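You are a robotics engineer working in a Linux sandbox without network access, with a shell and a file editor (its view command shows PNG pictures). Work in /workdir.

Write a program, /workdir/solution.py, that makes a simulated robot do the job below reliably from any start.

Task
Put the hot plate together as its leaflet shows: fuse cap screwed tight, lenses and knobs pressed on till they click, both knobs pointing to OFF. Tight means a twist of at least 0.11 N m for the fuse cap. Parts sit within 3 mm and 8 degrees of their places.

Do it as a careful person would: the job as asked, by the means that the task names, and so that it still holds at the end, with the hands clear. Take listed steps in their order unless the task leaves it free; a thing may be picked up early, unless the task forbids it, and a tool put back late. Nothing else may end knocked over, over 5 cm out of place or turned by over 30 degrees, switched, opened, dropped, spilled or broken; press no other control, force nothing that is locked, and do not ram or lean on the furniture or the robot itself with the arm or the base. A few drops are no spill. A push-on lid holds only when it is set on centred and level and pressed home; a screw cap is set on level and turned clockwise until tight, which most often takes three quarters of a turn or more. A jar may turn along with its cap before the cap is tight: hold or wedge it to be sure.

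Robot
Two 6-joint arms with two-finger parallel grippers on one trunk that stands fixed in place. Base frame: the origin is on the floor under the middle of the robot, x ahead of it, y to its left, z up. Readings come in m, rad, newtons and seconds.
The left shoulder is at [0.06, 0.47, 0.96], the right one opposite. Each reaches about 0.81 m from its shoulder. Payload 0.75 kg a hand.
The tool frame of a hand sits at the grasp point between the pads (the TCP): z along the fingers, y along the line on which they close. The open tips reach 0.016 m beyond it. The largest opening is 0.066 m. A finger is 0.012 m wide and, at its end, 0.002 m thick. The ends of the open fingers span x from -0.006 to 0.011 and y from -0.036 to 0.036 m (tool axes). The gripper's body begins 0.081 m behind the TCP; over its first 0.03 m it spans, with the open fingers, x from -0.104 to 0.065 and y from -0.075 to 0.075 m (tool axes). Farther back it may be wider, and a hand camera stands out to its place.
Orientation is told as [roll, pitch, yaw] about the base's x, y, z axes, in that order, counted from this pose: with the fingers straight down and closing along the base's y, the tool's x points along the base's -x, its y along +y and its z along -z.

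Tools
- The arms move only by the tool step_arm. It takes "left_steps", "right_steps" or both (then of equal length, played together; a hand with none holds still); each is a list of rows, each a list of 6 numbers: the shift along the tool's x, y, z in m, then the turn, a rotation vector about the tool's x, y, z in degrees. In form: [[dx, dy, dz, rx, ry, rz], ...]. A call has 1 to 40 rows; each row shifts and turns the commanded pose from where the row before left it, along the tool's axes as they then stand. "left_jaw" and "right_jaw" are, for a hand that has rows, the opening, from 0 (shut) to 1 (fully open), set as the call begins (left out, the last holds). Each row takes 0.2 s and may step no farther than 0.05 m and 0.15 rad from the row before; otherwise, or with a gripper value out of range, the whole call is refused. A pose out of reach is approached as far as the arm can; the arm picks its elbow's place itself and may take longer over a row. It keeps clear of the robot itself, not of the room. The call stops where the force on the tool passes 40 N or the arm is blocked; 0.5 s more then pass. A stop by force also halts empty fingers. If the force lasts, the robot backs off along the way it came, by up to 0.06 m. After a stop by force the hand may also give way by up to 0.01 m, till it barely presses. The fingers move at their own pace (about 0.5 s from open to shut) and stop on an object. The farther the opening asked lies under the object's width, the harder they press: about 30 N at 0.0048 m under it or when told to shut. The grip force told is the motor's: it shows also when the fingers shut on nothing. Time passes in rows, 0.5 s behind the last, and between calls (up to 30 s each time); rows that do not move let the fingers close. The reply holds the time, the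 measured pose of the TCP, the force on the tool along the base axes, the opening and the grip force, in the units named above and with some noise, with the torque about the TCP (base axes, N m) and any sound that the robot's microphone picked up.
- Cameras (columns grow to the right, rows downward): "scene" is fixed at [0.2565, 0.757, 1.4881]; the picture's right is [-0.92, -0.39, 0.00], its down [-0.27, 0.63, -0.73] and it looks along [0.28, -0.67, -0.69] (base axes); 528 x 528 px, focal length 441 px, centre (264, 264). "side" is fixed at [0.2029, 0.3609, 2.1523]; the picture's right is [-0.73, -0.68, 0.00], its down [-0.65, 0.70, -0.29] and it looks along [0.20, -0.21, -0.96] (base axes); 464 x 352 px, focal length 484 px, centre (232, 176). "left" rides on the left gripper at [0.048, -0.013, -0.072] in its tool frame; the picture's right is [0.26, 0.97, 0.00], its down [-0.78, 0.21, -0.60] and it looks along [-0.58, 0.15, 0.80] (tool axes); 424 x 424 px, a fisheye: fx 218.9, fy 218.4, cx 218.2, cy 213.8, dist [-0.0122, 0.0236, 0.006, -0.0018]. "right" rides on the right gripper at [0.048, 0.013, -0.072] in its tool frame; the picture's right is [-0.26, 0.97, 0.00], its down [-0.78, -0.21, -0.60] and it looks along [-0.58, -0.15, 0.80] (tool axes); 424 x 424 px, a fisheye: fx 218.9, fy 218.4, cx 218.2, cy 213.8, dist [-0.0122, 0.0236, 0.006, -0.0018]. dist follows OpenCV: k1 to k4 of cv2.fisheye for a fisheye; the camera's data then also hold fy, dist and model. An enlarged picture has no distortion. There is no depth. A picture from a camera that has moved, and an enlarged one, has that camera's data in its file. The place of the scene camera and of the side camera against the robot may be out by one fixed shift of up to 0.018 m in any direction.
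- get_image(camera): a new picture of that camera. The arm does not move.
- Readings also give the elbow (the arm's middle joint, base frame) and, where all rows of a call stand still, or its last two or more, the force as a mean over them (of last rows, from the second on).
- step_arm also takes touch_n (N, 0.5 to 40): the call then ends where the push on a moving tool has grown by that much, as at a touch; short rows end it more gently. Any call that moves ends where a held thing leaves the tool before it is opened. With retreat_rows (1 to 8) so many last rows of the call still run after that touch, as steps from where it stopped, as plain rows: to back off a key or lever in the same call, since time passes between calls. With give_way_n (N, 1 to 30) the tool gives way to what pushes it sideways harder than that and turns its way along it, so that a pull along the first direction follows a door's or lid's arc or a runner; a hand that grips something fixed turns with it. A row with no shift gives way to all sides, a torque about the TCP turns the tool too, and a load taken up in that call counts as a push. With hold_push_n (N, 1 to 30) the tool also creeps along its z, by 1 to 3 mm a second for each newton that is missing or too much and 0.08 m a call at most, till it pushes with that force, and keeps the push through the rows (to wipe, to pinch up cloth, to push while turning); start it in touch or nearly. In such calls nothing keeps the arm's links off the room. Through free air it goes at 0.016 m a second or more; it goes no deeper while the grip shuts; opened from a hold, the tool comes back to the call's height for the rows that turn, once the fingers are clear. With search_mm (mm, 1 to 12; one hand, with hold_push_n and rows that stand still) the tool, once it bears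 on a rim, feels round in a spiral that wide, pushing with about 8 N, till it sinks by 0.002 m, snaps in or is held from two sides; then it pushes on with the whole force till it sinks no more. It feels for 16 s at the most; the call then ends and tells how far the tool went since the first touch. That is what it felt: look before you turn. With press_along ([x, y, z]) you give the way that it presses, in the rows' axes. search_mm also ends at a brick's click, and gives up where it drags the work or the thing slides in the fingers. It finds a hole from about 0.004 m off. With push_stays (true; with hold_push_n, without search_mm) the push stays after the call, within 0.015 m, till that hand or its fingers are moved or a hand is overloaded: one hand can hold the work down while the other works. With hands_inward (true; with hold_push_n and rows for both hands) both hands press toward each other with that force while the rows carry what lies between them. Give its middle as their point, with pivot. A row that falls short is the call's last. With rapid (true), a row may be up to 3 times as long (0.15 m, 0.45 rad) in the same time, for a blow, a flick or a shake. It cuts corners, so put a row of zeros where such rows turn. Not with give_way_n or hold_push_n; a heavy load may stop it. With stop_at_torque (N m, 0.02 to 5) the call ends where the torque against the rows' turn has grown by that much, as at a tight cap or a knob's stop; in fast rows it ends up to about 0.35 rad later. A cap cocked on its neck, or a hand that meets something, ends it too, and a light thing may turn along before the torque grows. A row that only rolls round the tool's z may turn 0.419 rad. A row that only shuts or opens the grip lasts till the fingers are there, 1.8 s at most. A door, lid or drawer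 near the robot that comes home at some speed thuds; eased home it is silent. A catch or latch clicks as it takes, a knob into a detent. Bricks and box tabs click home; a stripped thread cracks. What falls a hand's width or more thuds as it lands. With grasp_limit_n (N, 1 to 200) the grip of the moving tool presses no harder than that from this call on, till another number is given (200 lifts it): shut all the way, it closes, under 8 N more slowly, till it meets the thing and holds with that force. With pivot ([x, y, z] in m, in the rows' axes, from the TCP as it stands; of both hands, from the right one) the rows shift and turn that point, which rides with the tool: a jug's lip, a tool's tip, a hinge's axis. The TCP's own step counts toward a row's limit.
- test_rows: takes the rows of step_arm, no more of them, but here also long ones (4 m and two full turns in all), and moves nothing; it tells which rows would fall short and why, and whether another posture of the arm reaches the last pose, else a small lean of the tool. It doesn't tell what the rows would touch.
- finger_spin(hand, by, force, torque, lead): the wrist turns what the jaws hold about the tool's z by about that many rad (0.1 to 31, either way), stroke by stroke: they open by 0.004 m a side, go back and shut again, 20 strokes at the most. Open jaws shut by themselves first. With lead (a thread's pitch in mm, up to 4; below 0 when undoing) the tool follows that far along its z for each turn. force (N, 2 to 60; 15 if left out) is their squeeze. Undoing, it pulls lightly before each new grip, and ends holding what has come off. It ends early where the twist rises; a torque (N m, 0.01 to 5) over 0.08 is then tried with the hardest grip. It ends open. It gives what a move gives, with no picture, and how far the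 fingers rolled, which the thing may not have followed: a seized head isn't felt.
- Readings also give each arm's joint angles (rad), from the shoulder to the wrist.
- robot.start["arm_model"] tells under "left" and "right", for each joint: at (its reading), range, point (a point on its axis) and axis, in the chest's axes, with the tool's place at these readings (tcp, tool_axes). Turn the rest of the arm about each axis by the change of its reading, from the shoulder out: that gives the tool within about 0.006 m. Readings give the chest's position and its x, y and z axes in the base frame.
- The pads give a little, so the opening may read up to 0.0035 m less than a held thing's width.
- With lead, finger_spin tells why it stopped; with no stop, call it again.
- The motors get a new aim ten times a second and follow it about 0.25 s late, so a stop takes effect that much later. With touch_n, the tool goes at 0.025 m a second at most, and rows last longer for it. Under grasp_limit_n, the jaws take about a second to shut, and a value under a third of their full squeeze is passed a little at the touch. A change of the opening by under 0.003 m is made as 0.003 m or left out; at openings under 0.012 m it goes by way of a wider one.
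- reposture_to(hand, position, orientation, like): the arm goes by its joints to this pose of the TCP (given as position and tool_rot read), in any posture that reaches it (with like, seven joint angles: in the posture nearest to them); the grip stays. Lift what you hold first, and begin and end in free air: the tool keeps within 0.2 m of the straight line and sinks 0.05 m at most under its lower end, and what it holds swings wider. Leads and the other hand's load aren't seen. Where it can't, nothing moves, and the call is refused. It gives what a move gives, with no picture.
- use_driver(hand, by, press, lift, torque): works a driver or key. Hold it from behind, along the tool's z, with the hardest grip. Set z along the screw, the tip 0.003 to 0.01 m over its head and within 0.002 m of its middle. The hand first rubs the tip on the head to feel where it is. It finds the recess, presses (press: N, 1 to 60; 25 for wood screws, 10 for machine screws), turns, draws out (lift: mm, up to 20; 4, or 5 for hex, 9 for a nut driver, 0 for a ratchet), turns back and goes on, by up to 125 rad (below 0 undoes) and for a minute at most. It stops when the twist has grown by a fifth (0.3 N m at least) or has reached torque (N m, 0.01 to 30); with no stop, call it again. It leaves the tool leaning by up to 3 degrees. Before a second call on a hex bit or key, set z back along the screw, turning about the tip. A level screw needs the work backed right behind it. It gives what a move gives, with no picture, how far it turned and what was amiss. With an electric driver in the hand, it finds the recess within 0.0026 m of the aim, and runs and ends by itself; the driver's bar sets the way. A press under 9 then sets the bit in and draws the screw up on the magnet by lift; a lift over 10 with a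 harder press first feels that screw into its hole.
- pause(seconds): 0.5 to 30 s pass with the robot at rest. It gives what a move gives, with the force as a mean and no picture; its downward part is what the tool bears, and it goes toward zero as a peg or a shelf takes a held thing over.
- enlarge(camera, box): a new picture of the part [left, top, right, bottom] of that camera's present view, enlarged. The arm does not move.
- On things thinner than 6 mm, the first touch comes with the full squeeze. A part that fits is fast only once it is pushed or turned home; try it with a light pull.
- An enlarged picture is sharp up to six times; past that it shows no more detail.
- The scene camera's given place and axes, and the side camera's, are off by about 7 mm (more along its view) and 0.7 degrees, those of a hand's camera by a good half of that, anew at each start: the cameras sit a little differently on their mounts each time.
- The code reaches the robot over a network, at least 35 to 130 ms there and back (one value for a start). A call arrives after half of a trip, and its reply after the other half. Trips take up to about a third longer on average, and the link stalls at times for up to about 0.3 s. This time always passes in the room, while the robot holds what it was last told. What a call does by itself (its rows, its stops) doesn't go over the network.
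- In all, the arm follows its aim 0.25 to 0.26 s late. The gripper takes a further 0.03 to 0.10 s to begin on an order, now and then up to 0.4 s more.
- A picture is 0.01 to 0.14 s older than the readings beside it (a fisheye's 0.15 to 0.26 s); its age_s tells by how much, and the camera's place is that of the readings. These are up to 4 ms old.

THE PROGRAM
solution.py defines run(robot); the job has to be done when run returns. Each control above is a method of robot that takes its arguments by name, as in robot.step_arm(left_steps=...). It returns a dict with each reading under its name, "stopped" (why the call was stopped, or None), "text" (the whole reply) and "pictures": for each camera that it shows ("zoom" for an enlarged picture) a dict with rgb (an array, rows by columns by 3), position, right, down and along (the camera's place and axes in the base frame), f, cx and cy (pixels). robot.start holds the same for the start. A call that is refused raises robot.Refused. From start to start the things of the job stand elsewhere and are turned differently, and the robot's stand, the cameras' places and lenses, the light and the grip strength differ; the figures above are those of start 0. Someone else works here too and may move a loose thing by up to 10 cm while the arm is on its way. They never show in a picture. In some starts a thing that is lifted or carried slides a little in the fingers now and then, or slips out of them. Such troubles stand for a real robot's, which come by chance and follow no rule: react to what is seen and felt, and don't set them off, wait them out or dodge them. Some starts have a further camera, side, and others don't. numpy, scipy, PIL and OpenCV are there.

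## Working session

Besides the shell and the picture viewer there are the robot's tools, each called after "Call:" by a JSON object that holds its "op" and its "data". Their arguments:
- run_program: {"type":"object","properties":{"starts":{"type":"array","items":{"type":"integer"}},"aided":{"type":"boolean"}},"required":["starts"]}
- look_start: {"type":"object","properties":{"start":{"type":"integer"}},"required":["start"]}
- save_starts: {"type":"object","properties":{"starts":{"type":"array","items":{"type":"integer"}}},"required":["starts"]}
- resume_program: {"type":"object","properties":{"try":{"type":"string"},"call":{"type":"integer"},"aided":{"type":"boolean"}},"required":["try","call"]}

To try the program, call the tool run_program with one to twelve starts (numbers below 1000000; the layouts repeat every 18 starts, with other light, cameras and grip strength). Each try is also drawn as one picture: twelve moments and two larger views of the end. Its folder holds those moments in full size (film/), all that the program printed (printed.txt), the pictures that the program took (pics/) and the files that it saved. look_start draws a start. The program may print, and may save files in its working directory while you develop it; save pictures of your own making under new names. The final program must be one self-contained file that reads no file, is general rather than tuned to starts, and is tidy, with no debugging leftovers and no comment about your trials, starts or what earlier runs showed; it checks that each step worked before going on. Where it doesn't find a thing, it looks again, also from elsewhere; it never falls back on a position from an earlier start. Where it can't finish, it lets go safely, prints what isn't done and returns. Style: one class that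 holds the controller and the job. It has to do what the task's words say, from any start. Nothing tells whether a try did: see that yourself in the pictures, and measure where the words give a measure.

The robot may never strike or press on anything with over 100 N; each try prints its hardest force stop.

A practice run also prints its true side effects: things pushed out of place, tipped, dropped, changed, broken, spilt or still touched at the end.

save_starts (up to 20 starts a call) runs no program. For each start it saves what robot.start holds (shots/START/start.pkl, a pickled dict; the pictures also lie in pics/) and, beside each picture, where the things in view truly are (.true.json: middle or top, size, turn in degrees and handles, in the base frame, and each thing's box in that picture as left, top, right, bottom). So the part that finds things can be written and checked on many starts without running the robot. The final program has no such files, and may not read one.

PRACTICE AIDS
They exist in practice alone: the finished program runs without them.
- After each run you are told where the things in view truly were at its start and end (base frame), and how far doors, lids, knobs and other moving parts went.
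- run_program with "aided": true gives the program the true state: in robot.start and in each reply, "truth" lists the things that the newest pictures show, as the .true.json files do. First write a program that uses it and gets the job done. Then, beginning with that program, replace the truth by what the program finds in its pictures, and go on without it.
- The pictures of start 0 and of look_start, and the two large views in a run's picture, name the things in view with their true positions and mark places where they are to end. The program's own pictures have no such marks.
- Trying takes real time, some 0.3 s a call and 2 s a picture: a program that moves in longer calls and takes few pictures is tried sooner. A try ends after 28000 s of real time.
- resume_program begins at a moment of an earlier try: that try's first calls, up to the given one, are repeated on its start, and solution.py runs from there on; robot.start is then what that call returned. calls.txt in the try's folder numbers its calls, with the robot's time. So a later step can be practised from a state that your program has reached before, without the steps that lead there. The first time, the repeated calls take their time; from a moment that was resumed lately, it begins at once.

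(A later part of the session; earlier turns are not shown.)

```bash
cd /workdir && cat src/50_handle.py src/60_job.py src/90_run.py; cat dev.py build.sh full.py show.py
```

```text
    # ---------------------------------------------------------------- handling

    def close_look(self, hand, part, doubt, anchor=True):
        """A picture that shows a part well."""
        shape = part.shape
        if anchor or shape.large:
            view = self.look(hand)
        if shape.large:
            return view
        return self.picture(hand, carry(self.place_of(part), shape.middle), np.hypot(shape.radius, shape.height / 2) + doubt)

    def check_place(self, hand, part):
        """Measures a loose part anew, whichever way up it is."""
        view = self.close_look(hand, part, 10 * MM)
        T = self.place_of(part)
        fit = self.best_fit(view, part.shape, carry(T, part.shape.height / 2 * Z), T)
        if not fit.sure:
            part.merit, part.hint = 0., True
            raise Setback('it is not where it was')
        self.note(part, fit)

    def check_grip(self, hand, shifts, turns):
        """Measures how the held part sits in the fingers; if it has slid, more widely."""
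        part = self.arms[hand].held
        view = self.close_look(hand, part, 6 * MM)
        T, pads = self.place_of(part), self.tool(hand) @ pose(TIP - 3 * MM * Z)
        fits = [self.fit_part(view, part.shape, T, spread_of(T, pads, shifts, turns))]
        if fits[0].share < .55:
            for turn in (0, -15, 15, -35, 35):
                slid = pads @ pose(turn=turn * DEG * Y) @ inverse(pads) @ T
                fits.append(self.fit_part(view, part.shape, slid, spread_of(slid, pads, (4, .5, 4), (3, 10, 6))))
                fits[-1].merit -= .1
        fit = max(fits, key=lambda fit: fit.merit)
        if fit.share < .35:
            raise Setback('it cannot be made out in the fingers')
        part.in_hand = inverse(self.tool(hand)) @ fit.T

    def free_opening(self, hand, part, T):
        """How far the fingers can open round a part with the tool at T, in the plate's frame."""
        ground = self.ground(part)
        for spare in np.array([7, 5, 3.5]) * MM:
            if np.isfinite(self.awkwardness(hand, T[None], part.shape.width + 2 * spare + 2 * MM, ground)[0]):
                break
        return part.shape.width + 2 * spare

    def take(self, hop):
        hand, part, shape = hop.hand, hop.part, hop.part.shape

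        def grasp():
            return self.plate() @ part.T @ hop.grasp

        planned = part.T @ hop.grasp
        self.travel(hand, raised(grasp(), 45 * MM), opening=self.free_opening(hand, part, planned), rest=1)
        self.check_place(hand, part)
        moved = gap(part.T @ hop.grasp, planned)
        if np.linalg.norm(moved[:3]) > 5 * MM or np.linalg.norm(moved[3:]) > 8 * DEG:
            raise Setback('it lies otherwise than was thought')
        clear = carry(self.place_of(part), shape.hull)[:, 2].max() + 7 * MM - carry(grasp(), TIP)[2]
        self.go(hand, raised(grasp(), min(clear, 45 * MM)), rest=1)
        view, T = self.close_look(hand, part, 5 * MM, anchor=False), self.place_of(part)
        fit = self.fit_part(view, shape, T, spread_of(T, pose(T[:3, 3]), (1.5, 1.5, 1), (1, 1, 1.5)))
        if fit.share < .35:
            raise Setback('it is not where it was')
        self.note(part, fit)
        self.settle(hand, raised(grasp(), min(clear, 45 * MM)), 1.5 * MM, height=.3)
        self.go(hand, raised(grasp(), 2.5 * MM), stride=5 * MM)
        if (self.tool(hand) - grasp())[2, 3] > 9 * MM:
            raise Setback('something is in the way of the fingers')
        self.settle(hand, grasp(), 1 * MM, tries=4)
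        part.in_hand = inverse(self.tool(hand)) @ self.place_of(part)
        part.in_hand[1, 3] = inverse(hop.grasp)[1, 3]
        self.set_opening(hand, 0)
        if abs(self.opening(hand) - shape.width) > min(3 * MM, .6 * shape.width):
            self.set_opening(hand, self.free_opening(hand, part, planned))
            raise Setback('the fingers missed it')
        self.arms[hand].held = part
        self.go(hand, raised(self.tool(hand), 30 * MM), stride=8 * MM, rest=1)

    def push(self, hand, force, point, rest=None):
        """Makes a point of the tool push straight down where it is at the joint readings rest."""
        arm = self.arms[hand]
        rest = arm.q if rest is None else rest
        give = -force * sensitivity(lambda q: arm_forward(arm, q) @ pose(point), rest)[2] / STIFFNESS
        return self.play(hand, [rest + give + np.clip(2 * give, -PLAY / 2, PLAY / 2)], rest=2)

    def lower(self, hand, goal, grip, entry):
        """Lowers what is at grip in the tool's frame toward goal till something bears it.

        It is steered till it is in past the height entry. Tells its height over goal.
        """
        def here():
            return self.tool(hand) @ grip

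        height, owed = here()[2, 3] - goal[2, 3], 0.
        while owed < (7 * MM if height > 3 * MM else 1.5 * MM) and height > -3 * MM:
            inside = height < entry - 5 * MM
            step = max(3 * MM, inside * (height - 3 * MM) / 3)
            target = raised(goal, height - step)
            target[:2, 3] += (.7 if inside else .3) * (here() - goal)[:2, 3]
            self.go(hand, target @ inverse(grip), least=FINE)
            sunk = height - (here()[2, 3] - goal[2, 3])
            height, owed = height - sunk, 0. if sunk > .6 * step else owed + step - sunk
        return height

    def bring(self, hand, goal, entry, free):
        """Carries the held part to over the place where it enters. Tells the goal as it can be reached."""
        part = self.arms[hand].held
        for _ in range(3):
            self.travel(hand, raised(self.plate() @ goal, entry + 18 * MM) @ inverse(part.in_hand), rest=1)
            self.check_grip(hand, (1.5, .5, 1.5), (3, 4, 5))
            best = self.best_goal(hand, goal, free)
            if best is None or np.allclose(best, goal):
                break
            goal = best
        return best

    def set_in(self, hand, goal, entry):
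        """Lowers the held part onto or into its place, trying round about where it catches."""
        part = self.arms[hand].held

        def over(height):
            return raised(self.plate() @ goal, entry + height) @ inverse(part.in_hand)

        for shift in np.vstack([np.zeros((2, 3)), ring(1.2 * MM, 0, 4)[0]]):
            self.go(hand, over(8 * MM), stride=6 * MM)
            self.settle(hand, over(6 * MM), 1.5 * MM, part.in_hand[:3, 3], height=.3)
            self.check_grip(hand, (.8, .3, .8), (1, 1.5, 1))
            self.settle(hand, pose(shift) @ over(3 * MM), .8 * MM, part.in_hand[:3, 3], height=.3)
            self.tare(hand)
            height = self.lower(hand, pose(shift) @ self.plate() @ goal, part.in_hand, entry)
            if 3.5 * MM < height < entry - 1 * MM:
                height = self.lower(hand, self.plate() @ goal, part.in_hand, entry)
            if height < 3.5 * MM:
                return
            self.push(hand, 0, TIP)
            self.go(hand, raised(self.tool(hand), entry + 10 * MM - height), stride=4 * MM)
        raise Setback('it does not go in')

    def let_go(self, hand):
        arm = self.arms[hand]
        part = arm.held
        self.push(hand, 1.5, TIP)
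        part.T = inverse(self.plate()) @ self.place_of(part)
        here, arm.held = self.tool(hand), None
        self.set_opening(hand, self.free_opening(hand, part, inverse(self.plate()) @ here))
        for height in (4, 12, 35):
            self.go(hand, raised(here, height * MM), stride=8 * MM)

    def put_aside(self, hand):
        """Sets the held part down where there is room."""
        part = self.arms[hand].held
        for place in [part.T, *self.resting_places(part, self.ground(part))]:
            goal = self.best_goal(hand, place, False)
            if goal is not None:
                self.travel(hand, raised(self.plate() @ goal, 12 * MM) @ inverse(part.in_hand), rest=1)
                self.lower(hand, self.plate() @ goal, part.in_hand, 0.)
                return self.let_go(hand)
        raise Setback('there is no place to set it down')

    def move(self, hop, entry):
        """Takes a part and sets it down at the hop's goal."""
        hand, part = hop.hand, hop.part
        self.take(hop)
        goal = self.bring(hand, hop.goal, entry, part.shape.kind != 'element')
        if goal is None:
            raise Setback('it cannot be set in as it is held')
        self.set_in(hand, goal, entry)
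        if hop.final and part.shape.kind in ('lens', 'knob'):
            self.press(hand, part.in_hand[:3, 3], 24)
        self.let_go(hand)

    # ---------------------------------------------------------------- making fast

    def snapped(self):
        return [sound for sound in ['pop', *self.sounds] if sound in ('snap', 'pop')][-1] == 'snap'

    def press(self, hand, point, most, rocking=0):
        """Pushes down harder and harder, without drifting aside, till it snaps or something gives way.

        At the full force it then rocks for so many steps.
        """
        arm, start = self.arms[hand], carry(self.tool(hand), point)
        rest, trim, force = arm.q, np.zeros(3), 4.
        sideways = np.linalg.pinv(sensitivity(lambda q: arm_forward(arm, q) @ pose(point), rest)[:2] * [1, 0, 0, 2, 2, 0])
        sideways = sideways * np.c_[[1, 0, 0, 2, 2, 0]]
        for count in range(int(most / 2.5) + rocking):
            drift = carry(self.tool(hand), point) - start
            if self.snapped() or drift[2] < -3 * MM or np.linalg.norm(drift[:2]) > 5 * MM:
                break
            hard = self.reading[hand + '_contact_force'][2] > most
            force += -1 if hard else 2.5
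            trim -= .7 * drift
            rock = .9 * MM * np.array([np.cos(count), np.sin(count)]) * (count > most / 2.5)
            if hard and not rocking or not self.push(hand, min(force, most + 6), point, rest + sideways @ (trim[:2] + rock)):
                break

    def press_home(self, part, seat):
        """Presses on a part's top with shut fingers till it clicks."""
        hand, top = self.best_lean(part, carry(seat, part.shape.height * Z))
        grip = pose(TIP + 4 * MM * X * min(1, np.arccos(min(1, -top[2, 2])) / .1))
        self.travel(hand, raised(self.plate() @ top, 12 * MM) @ inverse(grip), opening=0, rest=1)
        self.look(hand)
        for shift in np.vstack([np.zeros(3), ring(1.2 * MM, 0, 4)[0]]):
            goal = pose(shift) @ self.plate() @ top
            self.settle(hand, raised(goal, 5 * MM) @ inverse(grip), 1 * MM, height=.3)
            self.tare(hand)
            if self.lower(hand, goal, grip, 0.) < -2.5 * MM:
                break
            self.press(hand, grip[:3, 3], 31, rocking=8)
            self.push(hand, 1.5, grip[:3, 3])
            self.go(hand, raised(self.tool(hand), 10 * MM), stride=5 * MM)
            if self.snapped():
                break
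        self.go(hand, raised(self.tool(hand), 30 * MM), stride=8 * MM, opening=part.shape.width + 20 * MM)
        return hand

    def straddle(self, hand, part, T):
        """Brings the open fingers round a part that stands on the hot plate."""
        self.travel(hand, raised(self.plate() @ T, 30 * MM), opening=part.shape.width + 14 * MM, rest=1)
        self.look(hand)
        self.settle(hand, raised(self.plate() @ T, 20 * MM), 2 * MM, height=.3)
        self.go(hand, raised(self.plate() @ T, 3 * MM), stride=6 * MM)

    def stroke(self, hand, part, poses, squeeze):
        """Grips at the first pose, turns through the others and opens. Tells the last twist."""
        self.settle(hand, self.plate() @ poses[0], 1 * MM, tries=4)
        self.tare(hand)
        self.set_opening(hand, 0, grasp_limit_n=squeeze)
        gripped = abs(self.opening(hand) - part.shape.width) < 3 * MM
        if gripped:
            self.follow(hand, [self.joints_for(hand, raised(self.plate() @ T, -1 * MM)) for T in poses[1:]], rest=2)
        twist = -self.tool(hand)[:3, 2] @ self.reading[hand + '_torque']
        self.set_opening(hand, part.shape.width + 14 * MM, grasp_limit_n=200)
        if not gripped:
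            raise Setback('the fingers missed it')
        return twist

    def screw_tight(self, part, seat):
        """Turns the cap clockwise till it holds against the fingers twice running."""
        part.T = raised(seat, -2 * MM)
        hand, poses = self.best_stroke(part)
        self.straddle(hand, part, poses[0])
        held = 0
        for _ in range(200 // len(poses)):
            held = held + 1 if self.stroke(hand, part, poses[:5] if held else poses, 22) > TIGHT else 0
            if held == 2:
                break
            self.go(hand, self.plate() @ poses[0], stride=2 * MM)
        self.go(hand, raised(self.tool(hand), 35 * MM), stride=8 * MM)
        part.T, part.tight = raised(seat, -4 * MM), held == 2
        return hand

    def turn_to_off(self, part, seat):
        """Turns a knob back by what its line is off, and by what the fingers lose."""
        off = np.arctan2(part.T[1, 0], part.T[0, 0])
        part.T = seat @ pose(turn=off * Z)
        hand, poses = self.best_stroke(part)
        turn = -np.sign(off) * min(abs(off) + 3 * DEG, 10 * DEG * (len(poses) - 1))
        spare = int((len(poses) - 1 - abs(turn) / (10 * DEG)) / 2)
        first = poses[spare if off > 0 else -1 - spare]
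        self.straddle(hand, part, first)
        turns = [seat @ pose(turn=angle * Z) @ inverse(seat) for angle in np.linspace(0, turn, 5)]
        self.stroke(hand, part, np.array(turns) @ first, 200)
        self.go(hand, raised(self.tool(hand), 35 * MM), stride=8 * MM, rest=1)
        return hand

    # ---------------------------------------------------------------- the job

    def check_seat(self, hand, part, seat):
        """Looks at a part that ought to be at its seat."""
        self.set_opening(hand, max(self.opening(hand), part.shape.width + 14 * MM))
        view, T = self.close_look(hand, part, 8 * MM), self.place_of(part)
        fit = self.fit_part(view, part.shape, T, spread_of(T, pose(T[:3, 3]), (1.5, 1.5, 1.5), (2, 2, 3)))
        if fit.share < .4 or part.shape.kind == 'knob' and fit.pointer is None:
            return self.check_place(hand, part)
        self.note(part, fit)

    def at_seat(self, part, seat):
        miss = gap(part.T, seat)
        low = -7 * MM if part.shape.kind == 'cap' else -3 * MM
        return (np.linalg.norm(miss[:2]) < 2.6 * MM and low < miss[2] < 3 * MM and part.T[2, 2] > np.cos(6 * DEG)
                and (part.shape.kind != 'element' or abs(miss[5]) < 6 * DEG))

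    def next_action(self, part, seat, entry):
        """Does the next thing that a part needs, and looks at the outcome. Tells whether it needed nothing."""
        kind = part.shape.kind
        if not part.merit:
            self.search(part)
        if not self.at_seat(part, seat):
            hop = self.next_hop(part, seat)
            self.move(hop, entry if hop.final else 0.)
            if not hop.final:
                return False
            hand = hop.hand
        elif kind in ('lens', 'knob') and not self.snapped():
            hand = self.press_home(part, seat)
        elif kind == 'cap' and not part.tight:
            hand = self.screw_tight(part, seat)
        elif kind == 'knob' and abs(np.arctan2(part.T[1, 0], part.T[0, 0])) > 4 * DEG:
            hand = self.turn_to_off(part, seat)
        else:
            return True
        self.check_seat(hand, part, seat)
        return False

    def back_off(self):
        """Brings the hands out of whatever went wrong, and sets down what they hold."""
        for hand, arm in self.arms.items():
            if not arm.parked:
                self.go(hand, raised(self.tool(hand), 25 * MM), stride=8 * MM)
            if arm.held:
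                self.put_aside(hand)

    def mount(self, name, seat, entry):
        part = max((part for part in self.parts if part.name == name and not part.done),
                   key=lambda part: (part.merit > 0, part.T[1, 3]))
        self.sounds, reason, troubled = [], 'it took too many tries', False
        for _ in range(16):
            try:
                if troubled:
                    self.back_off()
                troubled, part.done = False, self.next_action(part, seat, entry)
            except Setback as setback:
                troubled, reason = True, setback
                print(f'{name}: {setback}')
            if part.done:
                return
        raise Setback(f'{name}: {reason}')

    def run(self):
        try:
            self.survey()
            for name, place, entry in STEPS:
                self.mount(name, pose(place), entry)
            print('The hot plate is put together.')
        except (Setback, self.robot.Refused) as setback:
            print(f'Stopped ({setback}). Not done:', ', '.join(part.name for part in self.parts if not part.done))
            self.back_off()
        for hand, arm in self.arms.items():
            if not arm.parked:
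                self.park(hand)


def run(robot):
    Job(robot).run()


# ---- dev hooks
import pickle, time
np.set_printoptions(precision=3, suppress=True, linewidth=200)
LOG = []
def _wrap():
    om = Job.match_plate
    def match_plate(self, view, *a):
        m = om(self, view, *a)
        if m.agree > getattr(view, 'match', [-1])[0]: view.match = (m.agree, m.seen, np.round(m.step[:3] / MM, 1).tolist(), np.round(m.step[3:] / DEG, 2).tolist())
        return m
    Job.match_plate = match_plate
    omv = globals()['make_view']
    def mv(p):
        v = omv(p); v.raw = p; return v
    globals()['make_view'] = mv
    op = Job.picture
    def picture(self, hand, *a, **k):
        v = op(self, hand, *a, **k)
        e = dict(view=v, hand=hand, opening=self.opening(hand), tag=getattr(self, 'tag', ''), clock=self.reading['clock'],
                 q={h: a.q.copy() for h, a in self.arms.items()}, state=self.state.copy(), cov=self.cov.astype(np.float32), mounted=[p.name for p in self.parts if p.done], parts=[(p.name,p.T.copy(),p.merit,p.done) for p in self.parts], truth=self.reading.get('truth'))
        v.index = len(LOG); LOG.append(e)
        return v
    Job.picture = picture
    ol = Job.look
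    def look(self, hand, *a, **k):
        v = ol(self, hand, *a, **k); LOG[-1].update(after=self.state.copy(), tools={h: self.tool(h) for h in HANDS}, plate=self.plate())
        if getattr(self, 'verbose', 0): print('look', v.index, hand, v.anchored, v.match)
        return v
    Job.look = look
_wrap()
def save_log(job):
    out = []
    for e in LOG:
        e = dict(e); v = e.pop('view'); e['raw'] = dict(v.raw); e['raw']['rgb'] = cv2.imencode('.png', v.raw['rgb'])[1]; e['T'] = v.T; e['match'] = getattr(v, 'match', None)
        e['hidden'] = np.packbits(v.hidden > 0); out.append(e)
    pickle.dump(dict(log=out, calls=CALLS, start=dict(job.robot.start), state=job.state, cov=job.cov), open('log.pkl', 'wb'))
import builtins, traceback
_out = open('out.txt', 'w')
def print(*a, **k):
    builtins.print(*a, file=_out, flush=True, **k)
def run(robot):
    j = Job(robot)
    try: body(j)
    except Exception:
        print(traceback.format_exc()); builtins.print('CRASH', traceback.format_exc()[-300:])
    finally: save_log(j)
TRUTH = {}
def _truth():
    ot = Job.take_reading
    def take_reading(self, reply):
        ot(self, reply); note_truth(reply)
    Job.take_reading = take_reading
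_truth()
def note_truth(reply):
    t = reply.get('truth')
    if t:
        t = t['things'] if isinstance(t, dict) else t
        for n in {x['name'] for x in t}:
            new = [x for x in t if x['name'] == n]
            if len(new) >= len(TRUTH.get(n, [])): TRUTH[n] = new
def truth(j, name, k=0, fresh=False):
    """(foot position in the filter's frame, yaw, tilt)"""
    if fresh: note_truth(j.robot.get_image(camera='scene'))
    if not TRUTH: note_truth(j.robot.start)
    P = TRUTH['hot plate'][0]; x = sorted(TRUTH[name], key=lambda x: -x['centre'][1])[k]
    o = np.array([P['centre'][0], P['centre'][1], .812])
    return carry(j.plate(), np.array([x['centre'][0], x['centre'][1], x['foot_top_z'][0]]) - o), (x['yaw'] + 90) * DEG + j.state[3], x['tilt'], x
def bearing(j, h, p): d = np.asarray(p) - j.arms[h].shoulder; return np.arctan2(d[1], d[0])
def survey(j, hands=tuple(HANDS), full=True):
    note_truth(j.robot.start)
    for h in hands:
        s = HANDS[h]
        j.travel(h, leaning([.40, .14 * s, 1.05], -25 * DEG * s, 15 * DEG), rest=1); j.tag = 'first'
        if h == hands[0]: print('plate', j.find_plate(j.picture(h)), j.state[:4])
        else: j.look(h)
        j.tag = 'survey'; P = j.plate()
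        for x, y, z, hd, tl in ((-.2, .1, .13, 5, 15), (-.2, .3, .16, 0, 15), (-.06, .3, .16, -20, 25), (-.1, .16, .12, -80, 20)):
            j.travel(h, P @ leaning([x, y * s, z], hd * DEG * s, tl * DEG), rest=1); j.look(h)
        j.travel(h, P @ leaning([-.09, .05 * s, .045], -45 * s * DEG, 25 * DEG), rest=1, opening=.033); j.look(h); j.tag = 'tips'
        a = j.arms[h]; b = j.state[a.seat].copy(); print(h, 'fingers', j.match_fingers(h), b * 1e3, j.state[a.seat] * 1e3)
    j.tag = ''
NAMES = {'large chrome bowl': 'large bowl', 'small chrome bowl': 'small bowl', 'large heating element': 'large element', 'small heating element': 'small element', 'cartridge fuse': 'fuse', 'fuse cap': 'fuse cap', 'red lamp lens': 'red lens', 'green lamp lens': 'green lens', 'control knob': 'knob'}
def true_parts(j):
    P = TRUTH['hot plate'][0]['centre']; o = np.array([P[0] - .0012, P[1], .812]); parts = []
    for n, xs in TRUTH.items():
        if n in NAMES:
            for x in xs:
                s = j.shapes[NAMES[n]]; R = pose(turn=(x['yaw'] + 90) * DEG * Z) @ pose(turn=(x['tilt'] if x['tilt'] > 60 else 0) * DEG * X)
                c = (s.hull.max(0) + s.hull.min(0)) / 2 if s.kind != 'element' else np.array([.0167, 0, .018])
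                parts.append(Record(name=NAMES[n], shape=s, T=pose(np.array(x['centre']) - o) @ R @ pose(-c), done=False, true=x))
    return parts
def say_truth(j, name):
    note_truth(j.robot.get_image(camera='scene'))
    P = TRUTH['hot plate'][0]['centre']; o = np.array([P[0] - .0012, P[1], .812])
    for n, xs in TRUTH.items():
        if NAMES.get(n) == name:
            for x in [x for x in xs if x['foot_top_z'][1] > .8] or xs: print('   TRUE', name, ((np.array(x['centre']) - o) * 1e3).round(1), 'foot', round((x['foot_top_z'][0] - .812) * 1e3, 1), 'top', round((x['foot_top_z'][1] - .812) * 1e3, 1), 'yaw', x['yaw'] + 90, 'tilt', x['tilt'], {k: v for k, v in x.items() if k not in ('name', 'centre', 'size', 'yaw', 'tilt', 'foot_top_z', 'box')})
def mm(g): return np.r_[g[:3] / MM, g[3:] / DEG].round(1)
def _fits():
    def mark(self, view, shape, f, T=None):
        if hasattr(view, 'index'):
            e = LOG[view.index]; name = [n for n, s in self.shapes.items() if s is shape][0]
            if f.merit >= e.get('best', -9): e['best'] = f.merit; e['marks'] = [(project(view, part_edges(shape, f.T, view)[0]), (0, 255, 0) if f.sure else (255, 0, 255))]; e['note'] = f'{name} {f.share:.2f}'
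            e.setdefault('fits', []).append(dict(name=name, start=T, T=f.T, tool=self.tool(view.hand), plate=self.plate(), held=self.arms[view.hand].held is not None))
            return name
    of, ob = Job.fit_part, Job.best_fit
    def fit_part(self, view, shape, T, prior):
        f = of(self, view, shape, T, prior)
        if not getattr(self, 'inbest', 0):
            mark(self, view, shape, f, T); print(f'    fit #{view.index} {f.share:.2f}', *mm(gap(f.T, T)))
        return f
    def best_fit(self, view, shape, middle, expected=None):
        self.inbest = 1; f = ob(self, view, shape, middle, expected); self.inbest = 0; name = mark(self, view, shape, f, expected); T = inverse(self.plate()) @ f.T
        if f.sure or expected is not None: print(f'    best #{view.index} {name} {f.sure} s{f.share:.2f} m{f.merit:.2f}', (T[:3, 3] / MM).round(0), 'tilt %.0f' % (np.arccos(np.clip(T[2, 2], -1, 1)) / DEG), *(mm(gap(f.T, expected))[:3] if expected is not None else []))
        return f
    Job.fit_part, Job.best_fit = fit_part, best_fit
_fits()
def _steps():
    def wrap_(name, before=None, after=None):
        o = getattr(Job, name)
        def f(self, *a, **k):
            if before: before(self, *a)
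            r = o(self, *a, **k)
            if after: after(self, r, *a)
            return r
        setattr(Job, name, f)
    def start(j, name, seat, entry): j.tag = name; print('=====', name, 't', round(j.reading['clock']), 'call', len(CALLS))
    def end(j, r, name, seat, entry):
        if TRUTH: say_truth(j, name)
    tilt = lambda T: round(np.arccos(min(1, -T[2, 2])) / DEG)
    wrap_('mount', start, end)
    wrap_('next_hop', None, lambda j, h, *a: print('  hop', h.hand, f'cost {h.cost:.1f}', 'final' if h.final else (h.goal[:3, 3] / MM).round(), 'tilt', tilt(h.part.T @ h.grasp), '>', tilt(h.goal @ h.grasp)))
    wrap_('take', None, lambda j, r, h: print('  taken', round(j.opening(h.hand) / MM, 1), j.reading[h.hand + '_finger_force']))
    wrap_('lower', None, lambda j, r, h, goal, grip, e: print('  lowered', *mm(gap(j.tool(h) @ grip, goal))[:3], 'F', j.reading[h + '_contact_force'][2]))
    wrap_('press', lambda j, h, p, *a: setattr(j, 'p0', (len(CALLS), carry(j.tool(h), p))), lambda j, r, h, p, *a: print('  pressed', j.snapped(), 'n', len(CALLS) - j.p0[0], 'drift', ((carry(j.tool(h), p) - j.p0[1]) / MM).round(1), 'F', j.reading[h + '_contact_force'][2], j.sounds))
    wrap_('stroke', None, lambda j, r, h, part, poses, s: print(f'  stroke n{len(poses)} tilt {tilt(poses[0])} twist {r:.2f}'))
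    wrap_('check_seat', None, lambda j, r, h, part, seat: print('  seat', *mm(gap(part.T, seat)), j.sounds))
    wrap_('match_fingers', None, lambda j, r, h: print('  fingers', h, r))
    wrap_('search', lambda j, p: print('  search', p.name))
    wrap_('look', None, lambda j, v, *a: v.anchored or print(f'    unanchored #{v.index}', v.match[:2]))
    wrap_('survey', None, lambda j, r: print('surveyed', *[f'{p.name} {(p.T[:3, 3] / MM).round().astype(int).tolist()} m{p.merit:.1f};' for p in j.parts]))
    op = Job.play
    def play(self, hand, *a, **k):
        r = op(self, hand, *a, **k)
        if not r: print('    STOP call', len(CALLS), self.reading['stopped'], [k for k in self.reading if 'reach' in k])
        return r
    Job.play = play
_steps()
CALLS = []
def _calls():
    ot = Job.take_reading
    def take_reading(self, reply):
        ot(self, reply)
        CALLS.append(dict(tag=getattr(self, 'tag', ''), reply={k: v for k, v in reply.items() if k not in ('pictures', 'truth')}, **{h: (a.aim.copy(), a.q.copy()) for h, a in self.arms.items()}))
    Job.take_reading = take_reading
_calls()
#!/bin/bash
cd /workdir; cat src/[0-8]*.py > lib.py
if [ -z "$1" ]; then cat lib.py src/90_run.py > solution.py; else cat lib.py dev.py $1 > solution.py; fi
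python3 -m py_compile solution.py
def body(j): j.run()
# show.py run cols size filter...   (filter: substring of tag, or index ranges a-b)
from logs import *
d=load(sys.argv[1]); cols,size=int(sys.argv[2]),int(sys.argv[3]); F=sys.argv[4:]
def want(k,e):
    for f in F:
        if f=='zooms' and 'dist' not in e['raw']: return True
        if f[0].isdigit():
            a=f.split('-')
            if int(a[0])<=k<=int(a[-1]): return True
        elif f in e['tag']: return True
ims=[]
for k,e in enumerate(d['log']):
    if want(k,e):
        im=view_of(e).raw['rgb'].copy()
        for pts,col in e.get('marks',[]):
            for u in pts:
                if np.all(abs(u)<2000): cv2.circle(im,tuple(np.round(u*16).astype(int)),14,col,-1,cv2.LINE_AA,shift=4)
        ims.append(label(cv2.resize(im,(size,size),interpolation=cv2.INTER_AREA if size<424 else cv2.INTER_CUBIC),f"{k} {e['hand'][0]} {e.get('note',e['tag'])}"))
tile(ims,cols)
```

```bash
cd /workdir && ls runs | tail -20; cat logs.py; grep -v unanch runs/020_start20/out.txt | cut -c1-170 | head -130
```

```text
012_start9
013_start9
014_start9
015_start9
016_start9
017_start9
018_start2
018_start9
019_start19
019_start21
019_start22
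019_start23
019_start28
019_start29
019_start30
019_start31
019_start32
019_start35
020_start20
020_start27
import pickle, glob, sys
from lib import *
from PIL import Image
np.set_printoptions(precision=3, suppress=True, linewidth=200)
def load(run):
    if not run.startswith('runs/'): run=sorted(glob.glob(f'runs/{run}*'))[-1]
    return pickle.load(open(run+'/log.pkl','rb'))
def view_of(e):
    raw=dict(e['raw']); raw['rgb']=cv2.imdecode(raw['rgb'],1); v=make_view(raw); v.raw=raw; v.read=v.T; v.T=e['T']; v.hand=e['hand']
    n=raw['rgb'].shape[0]; v.hidden=np.unpackbits(e['hidden'])[:n*n].reshape(n,n).astype(np.float32); return v
def tile(ims,cols,out='tmp/a.png',size=None):
    if size: ims=[cv2.resize(i,(size,int(size*i.shape[0]/i.shape[1])),interpolation=cv2.INTER_AREA if size<i.shape[1] else cv2.INTER_CUBIC) for i in ims]
    h=max(i.shape[0] for i in ims); w=max(i.shape[1] for i in ims); M=np.zeros((h*((len(ims)+cols-1)//cols),w*cols,3),np.uint8)
    for k,i in enumerate(ims): M[k//cols*h:k//cols*h+i.shape[0],k%cols*w:k%cols*w+i.shape[1]]=np.clip(i,0,255)
    Image.fromarray(M).save(out)
def label(im,t):
    im=np.ascontiguousarray(np.clip(im,0,255).astype(np.uint8)); cv2.putText(im,str(t),(3,14),0,.45,(0,0,0),3); cv2.putText(im,str(t),(3,14),0,.45,(255,255,0),1); return im
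def fake_job(d,e=None):
    j=Job(Record(start=d['start']))
    if e is None: j.state,j.cov=d['state'].copy(),d['cov'].copy()
    else:
        j.state,j.cov=e['state'].copy(),e['cov'].astype(float); j.reading=dict(j.reading); j.reading[e['hand']+'_grip_width']=e['opening']
        for h in HANDS: j.arms[h].q=e['q'][h]
        for p,(n,T,m,dn) in zip(j.parts,e.get('parts',[])): p.T,p.merit,p.done=T,m,dn
    return j
    best #3 fuse True s0.63 m1.23 [-186.   20.  -60.] tilt 0
    best #4 fuse cap True s0.91 m2.58 [-193.  143.  -60.] tilt 0
    best #5 red lens True s0.76 m2.09 [-196.   64.  -60.] tilt 0
    best #6 green lens True s0.96 m2.50 [-228.   17.  -72.] tilt 0
    best #7 red lens True s0.87 m2.24 [-176.  -93.  -60.] tilt 0
    best #8 knob True s0.73 m2.92 [-184.  194.  -61.] tilt 0
    best #10 fuse cap True s0.61 m1.58 [-246.   77.  -60.] tilt 94
    best #11 fuse cap True s0.64 m2.04 [-247.  293.  -59.] tilt 90
    best #12 fuse cap True s0.65 m1.66 [-246.  198.  -60.] tilt 94
    best #13 large bowl True s0.82 m2.56 [-133.  315.  -58.] tilt 1
    best #16 fuse cap True s0.65 m1.53 [-243.  140.  -59.] tilt 94
    best #17 large element True s0.71 m1.64 [ 30. 315. -60.] tilt 0
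  fingers left True
    best #29 small bowl True s0.63 m2.25 [-131. -315.  -60.] tilt 0
    best #34 small element True s0.72 m1.46 [  30. -315.  -60.] tilt 0
    best #35 knob True s0.69 m2.72 [ -12. -407.  -60.] tilt 0
  fingers right True
surveyed large bowl [-133, 315, -58] m2.6; small bowl [-131, -315, -60] m2.3; large element [30, 315, -60] m1.6; small element [30, -315, -60] m1.5; fuse [-186, 20, -60] 
===== large bowl t 211 call 17
  hop left cost 3.4 final tilt 30 > 30
    best #40 large bowl True s0.66 m2.21 [-131.  315.  -60.] tilt 0 1.9 -0.0 -2.1
    fit #41 0.68 0.2 -0.2 0.1 -0.2 0.1 0.0
  taken 3.2 31.5
    fit #42 0.63 0.8 -3.5 -1.6 -0.3 0.5 -2.4
    fit #43 0.81 -0.1 -0.1 -0.2 0.0 0.1 -0.1
  lowered 1.6 -0.9 0.2 F 2.9
    fit #44 0.80 -1.0 -0.1 0.5 0.1 0.2 0.0
  seat 0.3 0.1 0.5 0.0 0.2 -90.1 []
   TRUE large bowl [12.2 96.  -6. ] foot -22.0 top 10.0 yaw 270.0 tilt 0 {}
===== small bowl t 253 call 50
  hop right cost 1.1 final tilt 15 > 15
    best #45 small bowl True s0.75 m2.33 [-131. -315.  -61.] tilt 1 -0.5 0.0 -0.7
    fit #46 0.09 -0.1 0.8 0.3 -0.2 0.1 0.0
small bowl: it is not where it was
  hop right cost 1.1 final tilt 14 > 15
    best #47 small bowl True s0.69 m2.28 [-113. -291.  -61.] tilt 0 18.2 24.0 0.1
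small bowl: it lies otherwise than was thought
  hop right cost 1.1 final tilt 15 > 15
    best #48 small bowl True s0.69 m2.33 [-113. -291.  -60.] tilt 0 0.2 -0.1 0.2
    fit #49 0.76 0.3 0.6 0.1 0.1 0.0 -0.0
  taken 3.4 30.5
    fit #50 0.85 2.8 -1.4 -0.8 -0.8 -0.4 -2.3
    fit #51 0.85 -0.1 -0.1 -0.0 -0.1 0.1 0.0
  lowered 0.3 -0.2 1.7 F 6.0
    fit #52 0.82 -0.4 -0.3 0.0 -0.4 0.2 -0.0
  seat -0.9 -0.9 1.7 -0.4 0.0 -30.0 []
   TRUE small bowl [  11.2 -105.    -6. ] foot -22.0 top 10.0 yaw -30.0 tilt 0 {}
===== large element t 304 call 92
  hop left cost 4.6 final tilt 35 > 35
    best #53 large element True s0.70 m1.39 [ 31. 315. -59.] tilt 0 1.0 -0.6 0.6
    fit #54 0.66 -0.0 -0.4 0.2 -0.0 -0.0 0.3
  taken 24.6 30.6
large element: it slipped out of the fingers
  search large element
    best #55 large element True s0.76 m1.63 [ 22. 318. -59.] tilt 0
  hop left cost 4.6 final tilt 35 > 35
    best #56 large element True s0.77 m1.58 [ 21. 318. -60.] tilt 0 -0.6 -0.3 -1.3
    fit #57 0.66 0.1 -0.1 -0.2 0.0 -0.1 0.4
  taken 24.6 31.0
    fit #58 0.72 0.3 -0.8 0.5 0.4 1.5 2.9
    fit #59 0.69 0.0 -0.0 -0.1 0.1 0.1 -0.4
  lowered -0.5 -1.2 0.3 F 2.1
    fit #60 0.72 -0.2 2.3 0.5 0.1 0.2 0.3
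  seat -0.4 1.1 0.7 -0.0 0.0 0.7 []
   TRUE large element [29.2 97.   2. ] foot -14.0 top 18.0 yaw 0.0 tilt 0 {}
===== small element t 367 call 133
  hop right cost 1.9 final tilt 25 > 25
    best #61 small element True s0.75 m1.43 [  30. -315.  -60.] tilt 0 0.3 0.3 -0.1
    fit #62 0.75 -0.0 0.2 0.1 -0.0 -0.1 -0.1
  taken 25.0 30.9
    fit #63 0.25 -0.8 -2.0 -0.3 -2.4 -0.1 -2.1
    fit #63 0.27 -3.2 -2.8 0.5 -3.7 3.8 -1.4
    fit #63 0.24 5.5 1.2 3.5 0.1 -5.1 -1.9
    fit #63 0.69 0.3 0.1 -0.2 -0.5 1.1 0.5
    fit #63 0.22 2.7 1.1 0.7 -3.7 3.6 1.2
    fit #63 0.24 -5.4 -3.7 -3.7 -3.0 5.0 1.2
    fit #64 0.40 1.1 0.7 -0.7 1.5 -2.4 -0.0
    fit #64 0.70 3.1 1.7 0.1 3.1 -5.8 0.6
    fit #64 0.70 -4.4 -2.5 -0.9 -4.2 7.3 0.6
    fit #64 0.27 1.7 1.0 -5.0 0.8 -1.9 -0.4
    fit #64 0.27 1.4 -0.8 2.8 -3.0 0.1 -0.5
    fit #64 0.27 -1.2 0.9 -4.8 2.3 2.7 0.5
  lowered 0.1 3.0 6.0 F 7.2
  lowered 0.5 5.3 5.5 F 13.9
    fit #65 0.38 0.5 -0.6 0.5 -1.0 -0.6 -0.2
    fit #65 0.81 2.5 -0.1 0.7 0.6 -5.8 -2.4
    fit #65 0.80 -5.0 -4.2 -0.3 -6.2 7.5 -2.7
    fit #65 0.23 -2.1 0.1 -4.0 -0.1 3.7 -1.7
    fit #65 0.24 -3.1 -1.1 -0.7 -4.2 8.8 0.5
    fit #65 0.19 -6.9 -1.9 -3.7 -1.2 4.9 -3.0
  lowered -0.5 2.4 6.1 F 9.4
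  lowered 0.3 5.2 5.9 F 14.4
    fit #66 0.34 0.5 0.6 -0.2 0.4 0.1 -1.1
    fit #66 0.36 -0.7 0.5 -1.0 1.8 -0.8 -0.5
    fit #66 0.78 -4.8 -2.5 -0.7 -3.4 7.7 -3.0
    fit #66 0.35 3.5 2.9 -2.0 3.1 -2.9 0.1
    fit #66 0.33 -0.3 3.2 -2.9 3.3 2.7 1.9
    fit #66 0.27 -9.4 -4.9 -2.7 -3.0 4.0 -2.0
  lowered -0.6 5.1 6.5 F 3.4
  lowered 1.0 6.8 6.2 F 9.0
    fit #67 0.27 -1.2 0.2 -0.5 0.6 0.7 0.3
    fit #67 0.62 1.0 1.6 -0.1 4.4 -3.8 -3.9
    fit #67 0.63 -6.1 -3.2 -0.4 -4.3 8.1 1.3
    fit #67 0.35 0.9 1.5 -4.5 3.7 -4.8 -3.7
    fit #67 0.31 -5.0 -3.7 -4.6 -7.0 9.7 -0.3
    fit #67 0.24 -14.3 -7.0 -2.6 -5.4 9.1 -4.9
  lowered 0.8 -0.6 11.3 F -1.2
  lowered 2.1 2.6 6.8 F 3.8
    fit #68 0.34 -0.3 -0.1 -1.1 0.3 0.0 -0.9
    fit #68 0.46 1.2 0.7 -0.8 1.6 -2.3 -2.5
    fit #68 0.61 -4.0 -3.4 0.5 -5.9 6.2 2.1
    fit #68 0.34 2.0 4.7 -3.6 7.3 -4.4 -4.3
    fit #68 0.26 -3.2 -0.5 -0.9 -0.9 4.7 1.3
    fit #68 0.31 4.9 1.2 -0.4 -1.1 -1.0 2.6
small element: it slipped out of the fingers
  search small element
small element: it was not found
  search small element
small element: it was not found
  search small element
small element: it was not found
  search small element
small element: it was not found
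  search small element
small element: it was not found
  search small element
small element: it was not found
  search small element
small element: it was not found
  search small element
```

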